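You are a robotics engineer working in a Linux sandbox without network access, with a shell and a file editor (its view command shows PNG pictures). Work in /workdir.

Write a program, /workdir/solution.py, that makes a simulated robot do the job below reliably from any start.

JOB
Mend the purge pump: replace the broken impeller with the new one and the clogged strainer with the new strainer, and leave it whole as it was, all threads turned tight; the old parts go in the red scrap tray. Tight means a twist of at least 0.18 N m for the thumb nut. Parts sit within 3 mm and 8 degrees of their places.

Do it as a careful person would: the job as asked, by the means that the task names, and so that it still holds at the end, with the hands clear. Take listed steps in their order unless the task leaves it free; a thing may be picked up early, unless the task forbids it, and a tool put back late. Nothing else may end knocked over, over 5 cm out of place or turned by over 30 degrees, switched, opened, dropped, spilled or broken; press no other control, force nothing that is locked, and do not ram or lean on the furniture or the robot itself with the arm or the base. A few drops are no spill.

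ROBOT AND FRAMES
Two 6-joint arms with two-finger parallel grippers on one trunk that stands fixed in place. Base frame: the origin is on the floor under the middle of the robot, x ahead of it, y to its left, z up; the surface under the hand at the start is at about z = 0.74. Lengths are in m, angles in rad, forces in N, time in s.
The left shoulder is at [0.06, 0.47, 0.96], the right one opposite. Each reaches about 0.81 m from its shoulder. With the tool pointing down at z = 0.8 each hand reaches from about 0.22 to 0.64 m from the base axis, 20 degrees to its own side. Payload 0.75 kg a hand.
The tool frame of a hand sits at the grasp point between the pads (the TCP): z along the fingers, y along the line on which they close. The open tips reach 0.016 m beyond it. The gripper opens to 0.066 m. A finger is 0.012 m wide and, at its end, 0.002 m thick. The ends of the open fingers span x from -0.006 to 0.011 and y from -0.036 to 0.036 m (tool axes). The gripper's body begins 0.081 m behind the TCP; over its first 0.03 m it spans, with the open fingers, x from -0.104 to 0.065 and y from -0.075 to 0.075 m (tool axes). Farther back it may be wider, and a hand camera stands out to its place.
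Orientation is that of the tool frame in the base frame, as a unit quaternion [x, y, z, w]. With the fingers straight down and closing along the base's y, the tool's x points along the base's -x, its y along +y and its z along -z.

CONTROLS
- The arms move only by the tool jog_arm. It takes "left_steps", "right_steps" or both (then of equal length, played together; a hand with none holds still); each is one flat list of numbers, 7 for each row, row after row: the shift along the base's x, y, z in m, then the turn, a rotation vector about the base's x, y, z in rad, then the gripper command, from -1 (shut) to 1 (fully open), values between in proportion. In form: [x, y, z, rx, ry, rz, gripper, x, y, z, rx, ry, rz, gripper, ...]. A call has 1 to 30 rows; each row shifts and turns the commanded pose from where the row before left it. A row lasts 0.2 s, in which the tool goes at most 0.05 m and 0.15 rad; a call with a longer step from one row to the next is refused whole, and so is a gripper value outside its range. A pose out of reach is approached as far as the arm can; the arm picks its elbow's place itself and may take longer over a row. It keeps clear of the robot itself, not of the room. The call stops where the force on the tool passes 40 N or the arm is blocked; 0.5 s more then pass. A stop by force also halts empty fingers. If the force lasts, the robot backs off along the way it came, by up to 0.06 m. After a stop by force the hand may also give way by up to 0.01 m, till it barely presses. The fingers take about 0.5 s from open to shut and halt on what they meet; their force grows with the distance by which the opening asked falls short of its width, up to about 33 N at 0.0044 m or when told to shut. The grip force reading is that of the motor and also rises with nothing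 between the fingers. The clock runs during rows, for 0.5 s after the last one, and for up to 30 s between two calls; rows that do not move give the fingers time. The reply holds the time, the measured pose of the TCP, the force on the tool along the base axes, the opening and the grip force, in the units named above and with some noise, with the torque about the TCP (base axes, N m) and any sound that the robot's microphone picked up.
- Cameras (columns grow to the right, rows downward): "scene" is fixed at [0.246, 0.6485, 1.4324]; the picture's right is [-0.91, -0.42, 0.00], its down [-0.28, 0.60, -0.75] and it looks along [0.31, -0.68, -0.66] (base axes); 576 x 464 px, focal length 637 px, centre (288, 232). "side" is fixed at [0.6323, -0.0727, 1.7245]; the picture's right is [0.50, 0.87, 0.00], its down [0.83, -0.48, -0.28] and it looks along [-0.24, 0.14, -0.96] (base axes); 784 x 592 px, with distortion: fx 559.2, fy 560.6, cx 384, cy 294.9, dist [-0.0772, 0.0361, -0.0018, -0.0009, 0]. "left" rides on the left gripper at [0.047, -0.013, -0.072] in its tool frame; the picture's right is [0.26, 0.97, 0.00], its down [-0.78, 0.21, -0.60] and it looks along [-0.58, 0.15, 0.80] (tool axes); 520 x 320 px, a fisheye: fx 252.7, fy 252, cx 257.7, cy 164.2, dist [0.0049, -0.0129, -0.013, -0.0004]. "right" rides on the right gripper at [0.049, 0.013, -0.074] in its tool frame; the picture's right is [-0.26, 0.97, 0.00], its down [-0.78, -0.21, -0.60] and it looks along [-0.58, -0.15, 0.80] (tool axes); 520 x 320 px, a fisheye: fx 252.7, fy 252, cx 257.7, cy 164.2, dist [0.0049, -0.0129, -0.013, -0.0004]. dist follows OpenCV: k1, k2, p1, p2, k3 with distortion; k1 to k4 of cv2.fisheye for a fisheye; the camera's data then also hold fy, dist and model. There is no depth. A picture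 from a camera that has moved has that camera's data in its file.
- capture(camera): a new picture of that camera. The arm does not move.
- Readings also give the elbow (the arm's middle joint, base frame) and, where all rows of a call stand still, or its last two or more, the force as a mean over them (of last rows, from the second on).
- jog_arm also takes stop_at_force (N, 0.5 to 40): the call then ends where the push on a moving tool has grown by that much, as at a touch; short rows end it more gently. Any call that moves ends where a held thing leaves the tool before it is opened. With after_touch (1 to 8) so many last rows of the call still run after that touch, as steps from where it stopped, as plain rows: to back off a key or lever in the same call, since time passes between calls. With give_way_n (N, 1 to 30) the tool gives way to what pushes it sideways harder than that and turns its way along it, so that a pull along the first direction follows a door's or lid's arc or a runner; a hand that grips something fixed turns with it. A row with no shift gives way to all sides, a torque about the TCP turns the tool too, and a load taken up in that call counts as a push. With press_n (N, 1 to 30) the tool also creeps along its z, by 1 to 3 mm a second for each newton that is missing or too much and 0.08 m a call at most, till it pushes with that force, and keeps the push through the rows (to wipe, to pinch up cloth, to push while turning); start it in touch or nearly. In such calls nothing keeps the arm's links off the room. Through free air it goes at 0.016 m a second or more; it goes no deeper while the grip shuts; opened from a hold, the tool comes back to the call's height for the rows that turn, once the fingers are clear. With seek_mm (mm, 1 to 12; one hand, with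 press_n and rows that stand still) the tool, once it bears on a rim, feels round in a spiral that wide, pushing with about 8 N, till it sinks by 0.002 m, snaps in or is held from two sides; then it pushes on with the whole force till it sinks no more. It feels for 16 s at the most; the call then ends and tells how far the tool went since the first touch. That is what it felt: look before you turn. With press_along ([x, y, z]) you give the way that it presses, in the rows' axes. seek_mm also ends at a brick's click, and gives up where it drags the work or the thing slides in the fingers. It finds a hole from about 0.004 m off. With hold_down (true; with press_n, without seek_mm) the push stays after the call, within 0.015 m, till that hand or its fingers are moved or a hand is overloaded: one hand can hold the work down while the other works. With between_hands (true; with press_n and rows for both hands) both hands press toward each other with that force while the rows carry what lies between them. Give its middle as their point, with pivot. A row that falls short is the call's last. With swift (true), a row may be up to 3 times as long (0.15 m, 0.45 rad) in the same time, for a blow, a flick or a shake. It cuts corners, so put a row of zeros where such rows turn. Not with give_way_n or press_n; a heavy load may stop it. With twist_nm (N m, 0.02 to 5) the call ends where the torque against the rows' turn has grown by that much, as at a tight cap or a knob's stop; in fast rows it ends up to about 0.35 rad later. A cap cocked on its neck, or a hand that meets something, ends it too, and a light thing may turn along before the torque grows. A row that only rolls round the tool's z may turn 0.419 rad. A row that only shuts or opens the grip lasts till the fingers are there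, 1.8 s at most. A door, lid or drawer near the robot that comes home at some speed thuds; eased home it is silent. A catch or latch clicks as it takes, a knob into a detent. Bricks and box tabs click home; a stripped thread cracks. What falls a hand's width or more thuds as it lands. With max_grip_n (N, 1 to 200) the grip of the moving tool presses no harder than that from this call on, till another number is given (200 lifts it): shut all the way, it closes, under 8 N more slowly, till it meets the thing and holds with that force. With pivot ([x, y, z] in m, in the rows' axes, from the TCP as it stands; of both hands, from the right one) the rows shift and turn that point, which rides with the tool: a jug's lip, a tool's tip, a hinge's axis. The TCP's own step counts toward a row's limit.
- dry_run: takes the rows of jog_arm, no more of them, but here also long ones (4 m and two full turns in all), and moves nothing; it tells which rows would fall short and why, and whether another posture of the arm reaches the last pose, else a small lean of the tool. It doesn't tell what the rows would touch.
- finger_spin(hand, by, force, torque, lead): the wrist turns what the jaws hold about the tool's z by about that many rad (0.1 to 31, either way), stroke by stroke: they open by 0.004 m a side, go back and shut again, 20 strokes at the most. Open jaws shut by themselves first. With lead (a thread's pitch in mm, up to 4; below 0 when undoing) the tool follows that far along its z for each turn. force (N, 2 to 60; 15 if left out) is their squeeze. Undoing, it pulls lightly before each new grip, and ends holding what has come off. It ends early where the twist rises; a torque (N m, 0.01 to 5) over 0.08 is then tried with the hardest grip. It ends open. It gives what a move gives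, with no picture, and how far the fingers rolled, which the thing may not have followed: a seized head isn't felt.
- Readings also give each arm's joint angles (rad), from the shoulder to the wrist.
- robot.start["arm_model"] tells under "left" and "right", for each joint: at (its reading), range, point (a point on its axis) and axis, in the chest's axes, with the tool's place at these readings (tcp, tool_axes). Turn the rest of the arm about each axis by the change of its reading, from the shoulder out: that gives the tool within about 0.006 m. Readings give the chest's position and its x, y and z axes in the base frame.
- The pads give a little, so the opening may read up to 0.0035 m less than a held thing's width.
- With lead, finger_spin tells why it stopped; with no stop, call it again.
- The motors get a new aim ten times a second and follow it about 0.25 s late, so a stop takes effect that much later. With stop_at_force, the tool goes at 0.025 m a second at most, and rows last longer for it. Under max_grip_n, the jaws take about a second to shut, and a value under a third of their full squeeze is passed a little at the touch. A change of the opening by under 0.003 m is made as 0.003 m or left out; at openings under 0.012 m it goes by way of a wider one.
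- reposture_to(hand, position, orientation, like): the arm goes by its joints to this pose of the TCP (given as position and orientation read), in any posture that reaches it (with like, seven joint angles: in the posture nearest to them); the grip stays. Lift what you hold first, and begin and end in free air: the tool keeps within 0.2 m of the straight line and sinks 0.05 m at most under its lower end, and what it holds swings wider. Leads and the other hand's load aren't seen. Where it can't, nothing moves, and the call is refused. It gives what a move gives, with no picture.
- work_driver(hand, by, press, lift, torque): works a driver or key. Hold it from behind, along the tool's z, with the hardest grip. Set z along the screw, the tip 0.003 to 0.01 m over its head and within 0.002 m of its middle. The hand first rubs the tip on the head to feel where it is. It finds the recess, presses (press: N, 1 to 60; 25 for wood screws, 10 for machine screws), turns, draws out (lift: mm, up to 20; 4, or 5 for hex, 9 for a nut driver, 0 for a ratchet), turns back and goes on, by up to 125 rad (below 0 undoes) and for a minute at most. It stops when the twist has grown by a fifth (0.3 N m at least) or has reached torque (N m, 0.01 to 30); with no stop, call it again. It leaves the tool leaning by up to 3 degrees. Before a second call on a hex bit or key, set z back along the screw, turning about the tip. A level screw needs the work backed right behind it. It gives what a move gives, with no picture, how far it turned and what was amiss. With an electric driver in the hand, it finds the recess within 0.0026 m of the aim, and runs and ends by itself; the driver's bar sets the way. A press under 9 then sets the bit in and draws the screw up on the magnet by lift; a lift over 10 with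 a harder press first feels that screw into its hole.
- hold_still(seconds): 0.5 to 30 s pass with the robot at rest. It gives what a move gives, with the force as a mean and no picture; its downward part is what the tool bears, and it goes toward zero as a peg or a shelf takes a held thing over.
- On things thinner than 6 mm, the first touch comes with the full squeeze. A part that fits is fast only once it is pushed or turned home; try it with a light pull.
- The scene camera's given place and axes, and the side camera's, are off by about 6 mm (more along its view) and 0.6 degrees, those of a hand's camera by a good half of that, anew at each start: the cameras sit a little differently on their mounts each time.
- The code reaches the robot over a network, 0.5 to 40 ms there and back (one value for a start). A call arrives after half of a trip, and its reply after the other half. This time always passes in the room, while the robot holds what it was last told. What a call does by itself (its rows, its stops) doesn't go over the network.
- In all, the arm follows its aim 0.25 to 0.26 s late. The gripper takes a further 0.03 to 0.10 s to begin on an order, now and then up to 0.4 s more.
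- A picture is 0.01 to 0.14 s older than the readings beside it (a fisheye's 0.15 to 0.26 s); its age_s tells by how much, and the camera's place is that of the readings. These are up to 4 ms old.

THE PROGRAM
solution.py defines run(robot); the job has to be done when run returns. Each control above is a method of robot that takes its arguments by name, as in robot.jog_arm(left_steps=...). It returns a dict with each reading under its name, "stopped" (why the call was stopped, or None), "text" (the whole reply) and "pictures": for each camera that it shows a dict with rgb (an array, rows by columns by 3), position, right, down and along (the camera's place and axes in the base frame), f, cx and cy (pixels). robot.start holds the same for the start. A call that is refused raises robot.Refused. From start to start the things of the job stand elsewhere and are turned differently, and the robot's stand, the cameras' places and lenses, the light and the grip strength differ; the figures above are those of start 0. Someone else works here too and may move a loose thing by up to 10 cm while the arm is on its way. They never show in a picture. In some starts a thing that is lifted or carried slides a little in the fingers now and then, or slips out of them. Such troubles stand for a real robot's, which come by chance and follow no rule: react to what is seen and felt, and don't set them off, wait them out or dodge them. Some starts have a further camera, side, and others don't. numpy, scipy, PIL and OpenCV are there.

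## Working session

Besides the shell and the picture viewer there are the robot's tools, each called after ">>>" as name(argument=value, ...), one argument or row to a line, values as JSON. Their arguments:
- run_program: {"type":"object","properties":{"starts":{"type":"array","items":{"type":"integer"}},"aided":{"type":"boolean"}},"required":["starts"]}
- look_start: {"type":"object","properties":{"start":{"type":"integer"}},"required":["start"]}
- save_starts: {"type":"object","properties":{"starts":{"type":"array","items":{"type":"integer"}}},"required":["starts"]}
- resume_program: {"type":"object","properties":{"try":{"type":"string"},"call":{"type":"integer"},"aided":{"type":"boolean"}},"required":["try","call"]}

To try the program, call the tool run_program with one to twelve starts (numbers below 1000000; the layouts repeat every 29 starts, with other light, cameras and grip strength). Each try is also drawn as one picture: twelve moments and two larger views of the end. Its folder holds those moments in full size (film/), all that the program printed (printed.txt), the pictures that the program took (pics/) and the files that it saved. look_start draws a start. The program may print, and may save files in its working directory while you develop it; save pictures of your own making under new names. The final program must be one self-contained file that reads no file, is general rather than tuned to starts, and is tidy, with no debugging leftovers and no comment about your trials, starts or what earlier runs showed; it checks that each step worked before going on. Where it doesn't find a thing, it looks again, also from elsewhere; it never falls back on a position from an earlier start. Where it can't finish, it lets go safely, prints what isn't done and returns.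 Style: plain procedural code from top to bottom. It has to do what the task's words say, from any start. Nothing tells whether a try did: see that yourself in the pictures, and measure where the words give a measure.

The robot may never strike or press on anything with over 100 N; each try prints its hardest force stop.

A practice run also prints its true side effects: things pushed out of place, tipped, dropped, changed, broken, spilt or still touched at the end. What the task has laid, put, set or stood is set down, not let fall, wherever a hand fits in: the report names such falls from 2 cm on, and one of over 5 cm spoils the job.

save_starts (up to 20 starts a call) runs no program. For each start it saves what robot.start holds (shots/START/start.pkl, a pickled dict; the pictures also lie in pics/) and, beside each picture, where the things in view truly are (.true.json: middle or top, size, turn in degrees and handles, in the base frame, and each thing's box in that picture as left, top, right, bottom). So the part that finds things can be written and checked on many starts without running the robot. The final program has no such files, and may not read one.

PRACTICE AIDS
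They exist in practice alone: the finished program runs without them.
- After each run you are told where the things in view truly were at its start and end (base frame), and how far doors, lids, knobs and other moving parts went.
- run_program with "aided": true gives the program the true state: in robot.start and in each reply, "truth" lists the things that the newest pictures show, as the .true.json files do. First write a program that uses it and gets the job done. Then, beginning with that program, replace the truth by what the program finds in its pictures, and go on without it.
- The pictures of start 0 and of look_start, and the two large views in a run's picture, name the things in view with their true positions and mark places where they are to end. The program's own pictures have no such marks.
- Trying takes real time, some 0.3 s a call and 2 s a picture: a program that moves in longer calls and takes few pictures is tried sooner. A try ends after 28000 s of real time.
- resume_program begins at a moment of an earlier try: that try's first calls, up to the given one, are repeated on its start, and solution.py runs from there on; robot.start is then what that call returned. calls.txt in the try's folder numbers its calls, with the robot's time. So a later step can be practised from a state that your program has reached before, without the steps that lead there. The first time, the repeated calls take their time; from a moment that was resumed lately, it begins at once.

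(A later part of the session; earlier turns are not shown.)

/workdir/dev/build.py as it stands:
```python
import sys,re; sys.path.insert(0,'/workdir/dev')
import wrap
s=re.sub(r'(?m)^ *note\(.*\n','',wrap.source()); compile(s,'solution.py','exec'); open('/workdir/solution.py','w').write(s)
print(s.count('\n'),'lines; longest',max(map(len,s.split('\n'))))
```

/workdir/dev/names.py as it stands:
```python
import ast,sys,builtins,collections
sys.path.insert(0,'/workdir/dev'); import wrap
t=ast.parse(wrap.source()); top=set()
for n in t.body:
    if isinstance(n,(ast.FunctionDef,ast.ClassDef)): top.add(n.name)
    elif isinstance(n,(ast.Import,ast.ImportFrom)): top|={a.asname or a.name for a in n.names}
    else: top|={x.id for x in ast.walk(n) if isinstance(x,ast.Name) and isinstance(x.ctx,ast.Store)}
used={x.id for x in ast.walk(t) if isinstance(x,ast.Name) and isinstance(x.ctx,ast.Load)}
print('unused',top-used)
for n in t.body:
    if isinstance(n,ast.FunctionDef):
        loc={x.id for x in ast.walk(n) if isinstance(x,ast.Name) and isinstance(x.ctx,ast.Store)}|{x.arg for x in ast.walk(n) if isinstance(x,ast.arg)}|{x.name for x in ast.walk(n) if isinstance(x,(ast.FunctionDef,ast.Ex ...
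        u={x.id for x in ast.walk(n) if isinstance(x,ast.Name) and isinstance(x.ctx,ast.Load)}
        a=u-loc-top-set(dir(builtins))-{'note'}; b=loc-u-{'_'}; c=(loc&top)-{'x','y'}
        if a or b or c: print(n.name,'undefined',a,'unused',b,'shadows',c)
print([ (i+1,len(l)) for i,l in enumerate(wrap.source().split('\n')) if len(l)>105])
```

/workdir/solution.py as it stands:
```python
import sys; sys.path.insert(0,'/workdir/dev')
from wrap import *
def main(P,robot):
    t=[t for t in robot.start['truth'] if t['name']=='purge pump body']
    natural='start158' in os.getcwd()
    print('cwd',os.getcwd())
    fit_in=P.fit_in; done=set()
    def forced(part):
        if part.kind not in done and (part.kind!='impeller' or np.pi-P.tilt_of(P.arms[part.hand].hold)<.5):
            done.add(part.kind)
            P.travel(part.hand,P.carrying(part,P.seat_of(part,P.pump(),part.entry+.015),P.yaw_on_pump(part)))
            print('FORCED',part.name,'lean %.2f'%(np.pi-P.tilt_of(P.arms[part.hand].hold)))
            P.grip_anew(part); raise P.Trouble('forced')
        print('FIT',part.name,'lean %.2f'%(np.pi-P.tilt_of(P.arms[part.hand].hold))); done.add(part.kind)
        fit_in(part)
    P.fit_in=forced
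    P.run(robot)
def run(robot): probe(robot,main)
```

```bash
cd /workdir; awk '/FIT right nut/{on=1} on' runs/040_start142/out.txt | grep -v "^   fit" | cut -c1-135 | head -90
```

```text
FIT right nut lean 0.03
  689 hover foot -0.0 -0.2 20.5 tilt -3.6 3.2 yaw 0 defl 0 0 0 0 0 0 w 25.2 Fz -1.0 M 0.01
  690 press foot -0.5 -0.6 12.0 tilt -1.8 25.6 yaw 0 defl 0 21 5 0 -8 -1 w 24.8 Fz 10.4 M 0.01
  691 twiddle foot -0.0 -1.5 11.3 tilt -17.1 27.2 yaw 0 defl 0 17 10 0 -18 -4 w 24.8 Fz 6.2 M 0.04
  692 press foot -0.6 -1.2 11.4 tilt -14.9 26.9 yaw 0 defl 0 27 2 -2 -11 -2 w 24.8 Fz 10.8 M 0.04
  693 twiddle foot -0.1 -1.6 11.2 tilt -30.7 32.9 yaw 0 defl 0 25 5 -2 -17 -5 w 24.8 Fz 11.1 M -0.01
  694 seen foot 0.1 -0.2 11.5 tilt -33.5 24.2 yaw 0 defl 0 25 5 -2 -17 -5 w 24.8 Fz 11.1 M -0.01
  701 hover foot -0.2 -1.2 20.8 tilt -12.2 11.7 yaw 0 defl 0 -2 2 -1 -3 3 w 24.8 Fz -2.3 M -0.01
  702 press foot -0.4 -2.0 6.7 tilt -18.3 38.1 yaw 0 defl -1 7 10 -5 -15 0 w 24.8 Fz 0.1 M 0.01
  703 press foot -0.6 -1.3 5.9 tilt -19.9 42.9 yaw 0 defl 0 16 14 -7 -22 0 w 25.2 Fz 7.3 M -0.04
  704 seen foot 0.2 -1.9 6.6 tilt -28.7 23.0 yaw 0 defl 0 16 14 -7 -22 0 w 25.2 Fz 7.3 M -0.04
  708 nut tip 66.5 0.9 90.4 defl 1 -5 16 0 -12 -2 w 33.7 Fz -2.3 M 0.0 rise 6.0 seen 6.1
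  712 stroke tip 67.3 -0.4 91.3 defl 1 0 5 2 -12 -6 w 24.8 Fz 3.8 M 0.02
  714 stroke tip 66.7 -0.2 92.5 defl 0 0 9 2 -16 -5 w 24.1 Fz 1.8 M 0.02
  715 stroke tip 66.7 -0.2 92.5 defl 0 0 9 2 -16 -5 w 24.1 Fz 2.6 M 0.04
  717 stroke tip 66.2 1.5 91.9 defl 0 0 7 2 -5 -6 w 24.8 Fz 0.5 M -0.04
  718 stroke tip 66.6 1.6 91.9 defl 0 0 7 4 -5 -3 w 24.8 Fz 0.2 M -0.04
  720 stroke tip 66.5 2.0 91.9 defl 0 0 7 4 -3 -5 w 24.5 Fz -0.7 M 0.01
  722 nut tip 65.5 -0.8 92.6 defl 0 0 7 0 -9 5 w 34.3 Fz -1.0 M 0.02 rise 4.9 seen 5.1
  725 stroke tip 65.8 -0.2 89.0 defl 0 1 5 -1 -7 -11 w 24.8 Fz 0.4 M 0.0
  727 stroke tip 66.1 0.4 90.1 defl 0 2 7 1 -8 -7 w 24.8 Fz 3.8 M 0.01
  729 stroke tip 66.0 0.5 89.6 defl 0 2 5 1 -5 -5 w 24.1 Fz 0.3 M 0.02
  730 stroke tip 66.0 0.5 89.6 defl 0 2 5 1 -5 -3 w 24.1 Fz 0.2 M 0.01
  732 stroke tip 66.0 0.5 89.6 defl 0 2 5 1 -5 -10 w 24.8 Fz -0.3 M 0.02
  734 nut tip 65.8 -0.2 90.2 defl 0 2 7 -3 -5 1 w 34.0 Fz -0.1 M -0.01 rise 3.8 seen 4.0
  740 stroke tip 67.4 -0.7 91.3 defl 1 1 5 1 -15 -8 w 24.5 Fz 3.3 M 0.06
  742 stroke tip 66.7 -0.4 87.8 defl 0 1 -7 1 3 -6 w 24.8 Fz 0.6 M 0.02
  744 stroke tip 66.7 -0.3 89.8 defl 0 1 0 1 -6 -7 w 24.8 Fz -0.2 M 0.04
  746 stroke tip 66.7 -0.1 88.9 defl 0 1 -3 1 -1 -2 w 24.1 Fz -0.1 M 0.01
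  748 nut tip 66.5 -0.6 90.4 defl 0 1 0 1 -1 5 w 34.3 Fz -1.5 M -0.04 rise 2.8 seen 3.0
  751 stroke tip 67.3 0.3 86.0 defl 1 0 2 2 -4 -8 w 25.2 Fz -0.3 M -0.01
  753 stroke tip 66.4 0.1 85.5 defl 0 0 0 0 -1 -3 w 24.5 Fz 0.8 M 0.04
  754 stroke tip 66.4 0.1 85.5 defl 0 0 0 0 -1 1 w 24.5 Fz -0.6 M 0.0
  756 stroke tip 66.9 -0.4 84.9 defl 0 0 -2 2 -1 -7 w 24.8 Fz -0.1 M -0.01
  758 stroke tip 66.2 0.6 86.0 defl 0 0 2 0 -1 0 w 24.8 Fz 1.0 M 0.0
  759 stroke tip 66.6 0.7 86.0 defl 0 0 2 2 -1 0 w 24.8 Fz 1.5 M 0.0
  761 nut tip 66.0 -0.3 85.9 defl 0 0 0 0 5 7 w 33.7 Fz 0.6 M 0.04 rise 1.8 seen 2.0
  763 stroke tip 66.6 -0.5 85.4 defl 0 0 0 2 3 -9 w 24.5 Fz -0.4 M -0.01
  765 stroke tip 66.4 0.1 86.0 defl 0 1 0 2 5 -2 w 25.2 Fz 0.6 M 0.01
  767 stroke tip 66.2 -0.6 85.4 defl 0 1 -2 0 5 -6 w 24.8 Fz -1.2 M 0.03
  768 stroke tip 66.2 -0.6 85.4 defl 0 1 -2 0 5 0 w 24.8 Fz 0.4 M -0.01
  770 stroke tip 66.3 -1.0 85.5 defl 0 0 0 0 1 -4 w 24.1 Fz -0.1 M 0.0
  772 nut tip 65.5 -0.1 85.4 defl 0 0 0 -2 3 6 w 34.3 Fz -2.2 M -0.01 rise 0.7 seen 0.9
  774 stroke tip 66.1 -0.5 84.9 defl 0 0 -2 0 3 -6 w 25.2 Fz 0.7 M 0.0
  776 stroke tip 65.6 -0.6 84.9 defl 0 0 -2 -2 3 -4 w 24.5 Fz 1.0 M 0.03
  777 stroke tip 66.1 -0.5 84.9 defl 0 0 -2 0 3 -5 w 24.5 Fz 0.7 M 0.02
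  778 stroke tip 66.5 -0.4 84.9 defl 0 0 -2 2 3 0 w 24.5 Fz -0.4 M 0.03
  779 stroke tip 66.5 -0.4 84.9 defl 0 0 -2 2 3 2 w 24.5 Fz -0.1 M 0.05
  780 stroke tip 66.3 0.0 84.9 defl 0 0 -2 2 5 0 w 24.5 Fz -0.5 M 0.0
  781 stroke tip 66.3 0.0 84.9 defl 0 0 -2 2 5 -3 w 24.5 Fz -0.3 M 0.02
  783 stroke tip 65.7 -0.9 85.5 defl 0 0 0 -2 -1 -7 w 24.8 Fz 0.2 M 0.04
  784 stroke tip 65.6 -0.4 86.0 defl 0 1 0 -2 1 -17 w 24.8 Fz 0.4 M 0.15
  785 stroke tip 66.5 -0.2 85.4 defl 1 1 -2 0 3 -16 w 24.5 Fz 2.0 M 0.1
  786 stroke tip 66.4 -0.3 85.4 defl 0 1 -2 2 3 -35 w 24.1 Fz 1.4 M 0.36
  787 stroke tip 67.0 -0.1 85.6 defl 0 3 -5 5 6 -47 w 24.5 Fz 3.6 M 0.42
  789 nut tip 65.7 -2.3 86.2 defl 0 3 -3 0 3 3 w 34.3 Fz -0.7 M 0.05 rise 0.0 seen 1.4
Trouble trying to screw the right nut tight: the right nut does not come tight on the cover
  804 nut tip 65.5 1.0 83.3 defl 0 0 1 -2 2 -3 w 34.0 Fz -2.1 M 0.06 rise 0.0 seen 0.2
  808 stroke tip 67.0 -0.4 82.7 defl 2 0 0 0 -1 -48 w 24.8 Fz 0.2 M 0.32
  809 stroke tip 68.5 0.1 82.7 defl 5 0 0 0 -1 -12 w 24.1 Fz 0.6 M 0.1
  810 stroke tip 73.2 0.4 82.8 defl 12 0 0 4 -5 -23 w 22.8 Fz 0.4 M 0.13
  811 stroke tip 77.2 0.6 83.9 defl 18 2 0 7 -10 14 w 19.0 Fz -0.3 M -0.11
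  ! 812 stopped in row 1 (right hand): the held thing left the tool; the commanded pose is now the measured one ['stopped in row 1 (rig
Trouble trying to screw the right nut tight: the right arm stopped in row 1 (right hand): the held thing left the tool; the commanded p
  828 nut tip 66.9 -0.4 82.6 defl 0 -1 -2 3 1 5 w 34.0 Fz -1.6 M -0.02 rise 0.0 seen 0.2
  831 stroke tip 67.9 0.6 82.1 defl 3 0 -3 2 4 -46 w 24.8 Fz 0.0 M 0.38
  832 stroke tip 69.5 0.7 82.1 defl 5 0 -3 4 3 -14 w 24.1 Fz -2.4 M 0.1
  833 stroke tip 72.6 1.2 82.6 defl 10 1 -3 6 1 -59 w 23.5 Fz 4.4 M 0.49
  835 nut tip 66.3 0.2 81.4 defl 0 1 -7 2 4 7 w 34.3 Fz -0.2 M -0.02 rise 0.0 seen 0.1
STEP screw the right nut tight True
MARK 12 835 t 1218.9 | body 409 -19 793 y-58 t0; new impel 398 -1 816 y-151 t0; new strai 425 -43 817 y162 t0; pump cove 411 -19 826 y-
  840 steady tip 0.8 -0.6 0.9 defl 2 9 0 -5 -4 -7 w 0.0 Fz 24.3 M -0.02
  854 drag  defl -15 16 -6 4 -12 -17 w 58.1 Fz 0.7 M 0.29 [ 33.   9.   0. -11. -12. -14.] [-9.5, 10.1, 0.7]
  855 drag  defl -27 17 -10 -1 -13 5 w 57.8 Fz 0.1 M -0.37 [28.  9.  1. -9. -7. 21.] [-13.1, 13.8, 0.1]
  856 drag  defl -39 17 -5 -4 -9 32 w 57.8 Fz -0.9 M -0.47 [20. 11. -1. -2.  4. 47.] [-14.1, 10.7, -0.9]
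  857 drag  defl -56 16 -6 -6 -8 36 w 57.8 Fz -0.7 M -0.39 [15. 11. -0. -1.  2. 45.] [-12.7, 5.7, -0.7]
  858 drag  defl -33 12 2 -6 -5 40 w 57.8 Fz -3.0 M -0.34 [-6. -2. -0.  1.  8.  2.] [-11.0, 7.7, -3.0]
  859 drag  defl -23 -24 14 1 -3 43 w 57.8 Fz -13.6 M -0.34 [-6. -2. -0.  1.  7.  0.] [3.7, -6.8, -13.6]
  860 drag  defl -18 -24 14 2 -1 45 w 57.8 Fz -12.6 M -0.38 [-6. -2. -0.  1.  7. -2.] [7.7, -11.2, -12.6]
  861 drag  defl -13 -23 12 2 1 46 w 57.8 Fz -13.1 M -0.39 [-5. -2. -0.  2.  4. -6.] [8.0, -11.8, -13.1]
  862 drag  defl -12 -23 12 4 2 34 w 57.8 Fz -13.5 M -0.25 [ -5.  -2.   0.  -0.   6. -13.] [7.3, -10.7, -13.5]
  863 drag  defl -9 -22 8 12 5 25 w 57.8 Fz -12.7 M -0.22 [ -4.  -2.   0.  -0.   4. -14.] [10.6, -14.2, -12.7]
  864 drag  defl -3 -21 8 10 7 23 w 57.8 Fz -13.8 M -0.1 [ -4.  -3.   0.   2.   0. -15.] [6.8, -7.9, -13.8]
  865 drag  defl 1 -21 8 9 6 18 w 57.8 Fz -13.7 M -0.17 [ -4.  -3.   0.   1.  -2. -17.] [10.1, -12.0, -13.7]
  866 drag  defl 3 -20 7 10 7 7 w 57.8 Fz -13.2 M -0.02 [ -3.  -2.  -1.   2.  -2. -21.] [8.8, -8.2, -13.2]
STEP put the pump back in its place True
MARK 13 875 t 1280.0 | body 446 -6 793 y-58 t0; new impel 434 12 816 y-151 t0; new strai 462 -30 817 y162 t0; pump cove 447 -7 826 y-57
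The pump is mended.
real 2695 cpu 84
```

```bash
cd /workdir; awk '/FIT cover/{on=1} /FORCED left nut/{on=0} on' runs/040_start142/out.txt | cut -c1-135 | head -70
```

```text
FIT cover lean 0.03
   fit 492 look 0.48 d -0.2 -0.2 0.1 | -2 2 -2 at 446.3 -43.4 853.7
   fit 492 look 0.54 d -0.1 -0.1 0.0 | -2 3 -1 at 446.4 -43.4 853.6
   fit 492 see_pump 0.43 d -0.9 -2.1 -3.1 | -7 -3 -1 at 406.2 -30.9 745.9
   fit 492 see_pump 0.45 d -2.4 -3.3 -3.3 | -26 13 -15 at 404.7 -32.1 745.7
   fit 494 look 0.54 d 0.1 0.0 0.1 | -1 -1 1 at 416.7 -56.1 841.7
   fit 494 see_pump 0.54 d 1.4 -0.8 1.3 | -2 -4 11 at 407.4 -29.7 750.3
  496 hover foot -0.0 0.7 26.4 tilt -7.3 -10.2 yaw 1 defl 0 0 -2 0 4 0 w 34.3 Fz -0.3 M 0.03
  497 press foot 1.1 2.6 22.8 tilt -6.6 -11.4 yaw 5 defl 4 25 0 -4 1 -5 w 34.3 Fz 4.8 M 0.04
  498 press foot 0.8 1.9 21.7 tilt 1.3 -5.1 yaw 2 defl 3 23 0 -1 5 -2 w 34.3 Fz 3.8 M -0.04
  499 press foot 0.4 1.8 21.7 tilt 2.5 -2.6 yaw 0 defl 0 22 4 5 0 2 w 34.3 Fz 5.7 M 0.04
   fit 500 look 0.39 d -1.2 -0.7 0.4 | 19 -39 0 at 421.2 -55.0 837.2
   fit 500 look 0.38 d -0.9 -0.6 0.3 | 28 -53 0 at 421.4 -54.9 837.0
   fit 500 see_pump 0.44 d -0.4 -0.5 -0.8 | -1 1 6 at 406.3 -29.9 748.2
   fit 500 see_pump 0.45 d -0.6 -0.7 -1.1 | 2 9 8 at 406.1 -30.1 747.9
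  500 seen foot -0.5 0.5 23.4 tilt -5.4 -52.9 yaw -8 defl 0 22 4 5 0 2 w 34.3 Fz 5.7 M 0.04
   fit 502 look 0.38 d 0.1 -0.0 0.1 | 3 -6 -1 at 421.8 -55.7 843.9
   fit 502 look 0.38 d 0.1 0.0 0.1 | 4 -9 -1 at 421.8 -55.7 843.9
   fit 502 see_pump 0.44 d -0.4 -0.2 -0.6 | 0 1 0 at 406.7 -30.4 748.4
   fit 502 see_pump 0.44 d -0.5 -0.2 -0.7 | 0 4 1 at 406.6 -30.5 748.3
  505 hover foot -0.5 0.0 28.2 tilt 14.5 -1.3 yaw 2 defl 0 0 0 0 1 -3 w 34.3 Fz -1.7 M -0.01
  506 press foot -0.9 0.8 22.5 tilt 15.6 3.1 yaw 3 defl 0 27 2 -3 -5 -1 w 34.3 Fz 7.1 M -0.05
  507 press foot -0.2 2.3 22.4 tilt 17.3 -1.6 yaw 0 defl 2 28 0 -3 2 1 w 34.3 Fz 8.5 M -0.06
   fit 508 look 0.43 d -0.1 -0.2 -0.3 | -12 2 0 at 423.1 -54.7 837.1
   fit 508 look 0.43 d -0.1 -0.3 -0.3 | -14 4 0 at 423.0 -54.7 837.2
   fit 508 see_pump 0.39 d 0.0 0.3 -0.4 | 1 2 -3 at 407.2 -30.1 748.6
   fit 508 see_pump 0.39 d 1.5 0.4 1.0 | 20 -36 -18 at 408.6 -30.0 750.0
  508 seen foot -0.4 4.7 20.9 tilt 7.7 47.6 yaw 18 defl 2 28 0 -3 2 1 w 34.3 Fz 8.5 M -0.06
   fit 510 look 0.44 d -0.1 -0.3 0.4 | -13 5 -1 at 417.7 -57.6 842.7
   fit 510 look 0.43 d -0.2 -0.3 0.5 | -14 6 -1 at 417.7 -57.6 842.8
   fit 510 see_pump 0.42 d 1.9 1.4 -1.6 | 2 -5 8 at 406.3 -30.8 747.4
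   fit 510 see_pump 0.39 d 2.9 1.3 -0.6 | 23 -33 -1 at 407.3 -31.0 748.4
  513 hover foot -0.4 -0.8 27.9 tilt 0.6 -10.9 yaw 0 defl 0 0 0 -2 2 0 w 34.3 Fz -2.6 M -0.05
  514 press foot -0.1 1.7 22.5 tilt 2.5 -52.0 yaw 1 defl 0 30 -3 0 -1 0 w 34.3 Fz 6.5 M -0.04
  515 press foot -0.3 2.1 22.3 tilt 2.1 -51.1 yaw 1 defl 0 25 5 4 -8 0 w 34.3 Fz 5.0 M -0.06
   fit 516 look 0.44 d -0.0 -0.1 0.2 | -3 -2 -1 at 418.1 -58.2 837.5
   fit 516 look 0.44 d -0.0 -0.1 0.2 | -4 -2 -2 at 418.1 -58.3 837.6
   fit 516 see_pump 0.46 d 3.2 3.7 0.2 | 6 -4 11 at 406.1 -30.0 749.2
  516 seen foot 1.3 -2.3 22.5 tilt -5.7 -45.0 yaw -10 defl 0 25 5 4 -8 0 w 34.3 Fz 5.0 M -0.06
   fit 518 look 0.43 d 0.0 -0.1 -0.0 | 0 2 0 at 418.1 -58.2 838.7
   fit 518 look 0.43 d 0.0 -0.1 -0.0 | 0 2 0 at 418.1 -58.2 838.6
   fit 518 see_pump 0.47 d 0.9 1.6 0.0 | 1 0 6 at 404.9 -30.9 749.0
  523 hover foot 1.2 -0.2 27.3 tilt 4.9 5.3 yaw 0 defl 0 0 2 0 -5 0 w 34.3 Fz -2.2 M -0.02
  524 press foot -0.6 0.4 16.9 tilt 7.5 12.8 yaw 3 defl -1 17 0 -1 -2 -1 w 34.3 Fz 1.3 M 0.0
  525 press foot 0.9 0.1 8.1 tilt -1.8 21.2 yaw 3 defl 0 10 2 -1 -3 1 w 34.3 Fz -1.0 M -0.02
  526 press foot 0.8 0.4 3.1 tilt -2.5 23.0 yaw 4 defl 0 18 0 3 -4 -1 w 34.3 Fz 3.3 M -0.01
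  527 press foot 0.7 0.7 3.1 tilt -2.2 22.1 yaw 4 defl 0 27 0 3 -8 0 w 34.3 Fz 10.4 M 0.01
   fit 528 look 0.46 d -0.0 0.2 -0.1 | 2 -2 0 at 419.1 -57.5 818.0
   fit 528 look 0.47 d -0.0 0.2 -0.1 | 2 -2 0 at 419.1 -57.5 818.0
   fit 528 see_pump 0.62 d 1.2 0.4 0.2 | 1 -2 3 at 405.6 -31.4 749.2
  528 seen foot 0.4 -0.5 2.8 tilt -1.1 21.9 yaw 2 defl 0 27 0 3 -8 0 w 34.3 Fz 10.4 M 0.01
STEP fit the cover True
MARK 10 530 t 794.0 | body 403 -27 793 y-60 t0; new impel 392 -9 816 y-153 t0; new strai 417 -52 817 y160 t0; pump cove 404 -27 828 y-6
   fit 534 see_loose 0.70 d 1.0 0.0 -0.2 | 0 0 0 at 420.7 213.9 749.4
   fit 536 see_loose 0.69 d 0.0 0.2 0.1 | 0 0 0 at 420.7 214.1 749.4
   fit 539 see_loose 0.61 d 0.4 0.6 0.8 | 0 0 0 at 421.1 214.7 750.2
   fit 542 look 0.68 d -0.0 0.1 -0.6 | 1 0 0 at 420.9 215.1 761.1
```

```bash
cd /workdir; python3 dev/names.py; python3 dev/build.py; python3 -m pyflakes solution.py 2>&1 | head; python3 dev/kin.py 4 1; diff dev/solution_v10.py solution.py; rm -rf dev/src_v11; cp -r src dev/src_v11; cp solution.py dev/solution_v11.py
```

```text
unused {'run'}
locate undefined set() unused set() shadows {'fit'}
calibrate undefined set() unused {'eye'} shadows {'fit'}
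search undefined set() unused set() shadows {'fit'}
[]
1847 lines; longest 105
python3.13: No module named pyflakes
impeller l 0.44 0.30 r0.42 lean 0.22 turn 0.0 b0.51 t0.09 s0.08 e1.92 | b0.59 t0.09 s0.17 e0.96
strainer l 0.32 0.30 r0.32 lean 0.42 turn 0.9 b0.45 t0.94 s0.15 e2.25 | b0.51 t0.76 s0.21 e0.99 | lay b0.61 t0.83 s0.25 e0.66 r0.44 board
impeller l 0.41 0.23 r0.43 lean 0.22 turn 0.0 b0.54 t0.09 s0.08 e1.87 | b0.62 t0.09 s0.17 e0.96
strainer r 0.52 -0.09 r0.60 lean 0.34 turn 0.6 b0.91 t0.25 s0.17 e0.98 | b0.86 t0.24 s0.11 e0.97
369a370,383
> def bend_wrist(hand):
>     """A nearly straight wrist can't follow a line: lift the arm by its shoulder, and bend it anew."""
>     angles = joints(hand)
>     bent = np.r_[angles[:3], 0, 0.7, 0]
>     while fingertips(forward(hand, bent)[0])[2] < CARRY + 0.03:
>         bent[1] -= 0.02
>     follow(hand, list(np.linspace(angles, np.r_[bent[:3], angles[3:]], 14)))
>     frame, readings = forward(hand, bent)[0], np.insert(bent * arms[hand].model.sign, 2, 0)
>     orientation = Rotation.from_matrix(frame[:3, :3]).as_quat()
>     job.reply = job.robot.reposture_to(hand=hand, position=frame[:3, 3].tolist(),
>                                        orientation=orientation.tolist(), like=readings.tolist())
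>     arms[hand].aim = aim_for(hand, joints(hand))
> 
> 
1272c1286,1287
<         choices.append((min(room, 0.015) - 0.004 * abs(turn) - 10 * short, yaw, lean))
---
>         merit = min(room, 0.015) + 0.02 * min(leeway(hand, frame), 0) - 0.004 * abs(turn) - 10 * short
>         choices.append((merit, yaw, lean))
1309a1325,1329
> def grip_anew(part):
>     """Count the held part as one that was picked up fallen: it is laid down and taken again."""
>     arms[part.hand].held, part.where = altered(part, owner=part), "fallen"
> 
> 
1333c1353,1355
<     set_down(part, free_spot(part), "board")
---
>         if np.pi - tilt_of(arms[hand].hold) > 0.6:      # more pressing would turn it in the fingers
>             break
>     grip_anew(part)
1777a1800,1803
>     if joints(hand)[4] < 0.15 or abs(joints(hand)[3]) > 2:
>         bend_wrist(hand)
>         if arm.held and not arm.held.owner:
>             grip_anew(arm.held)
```

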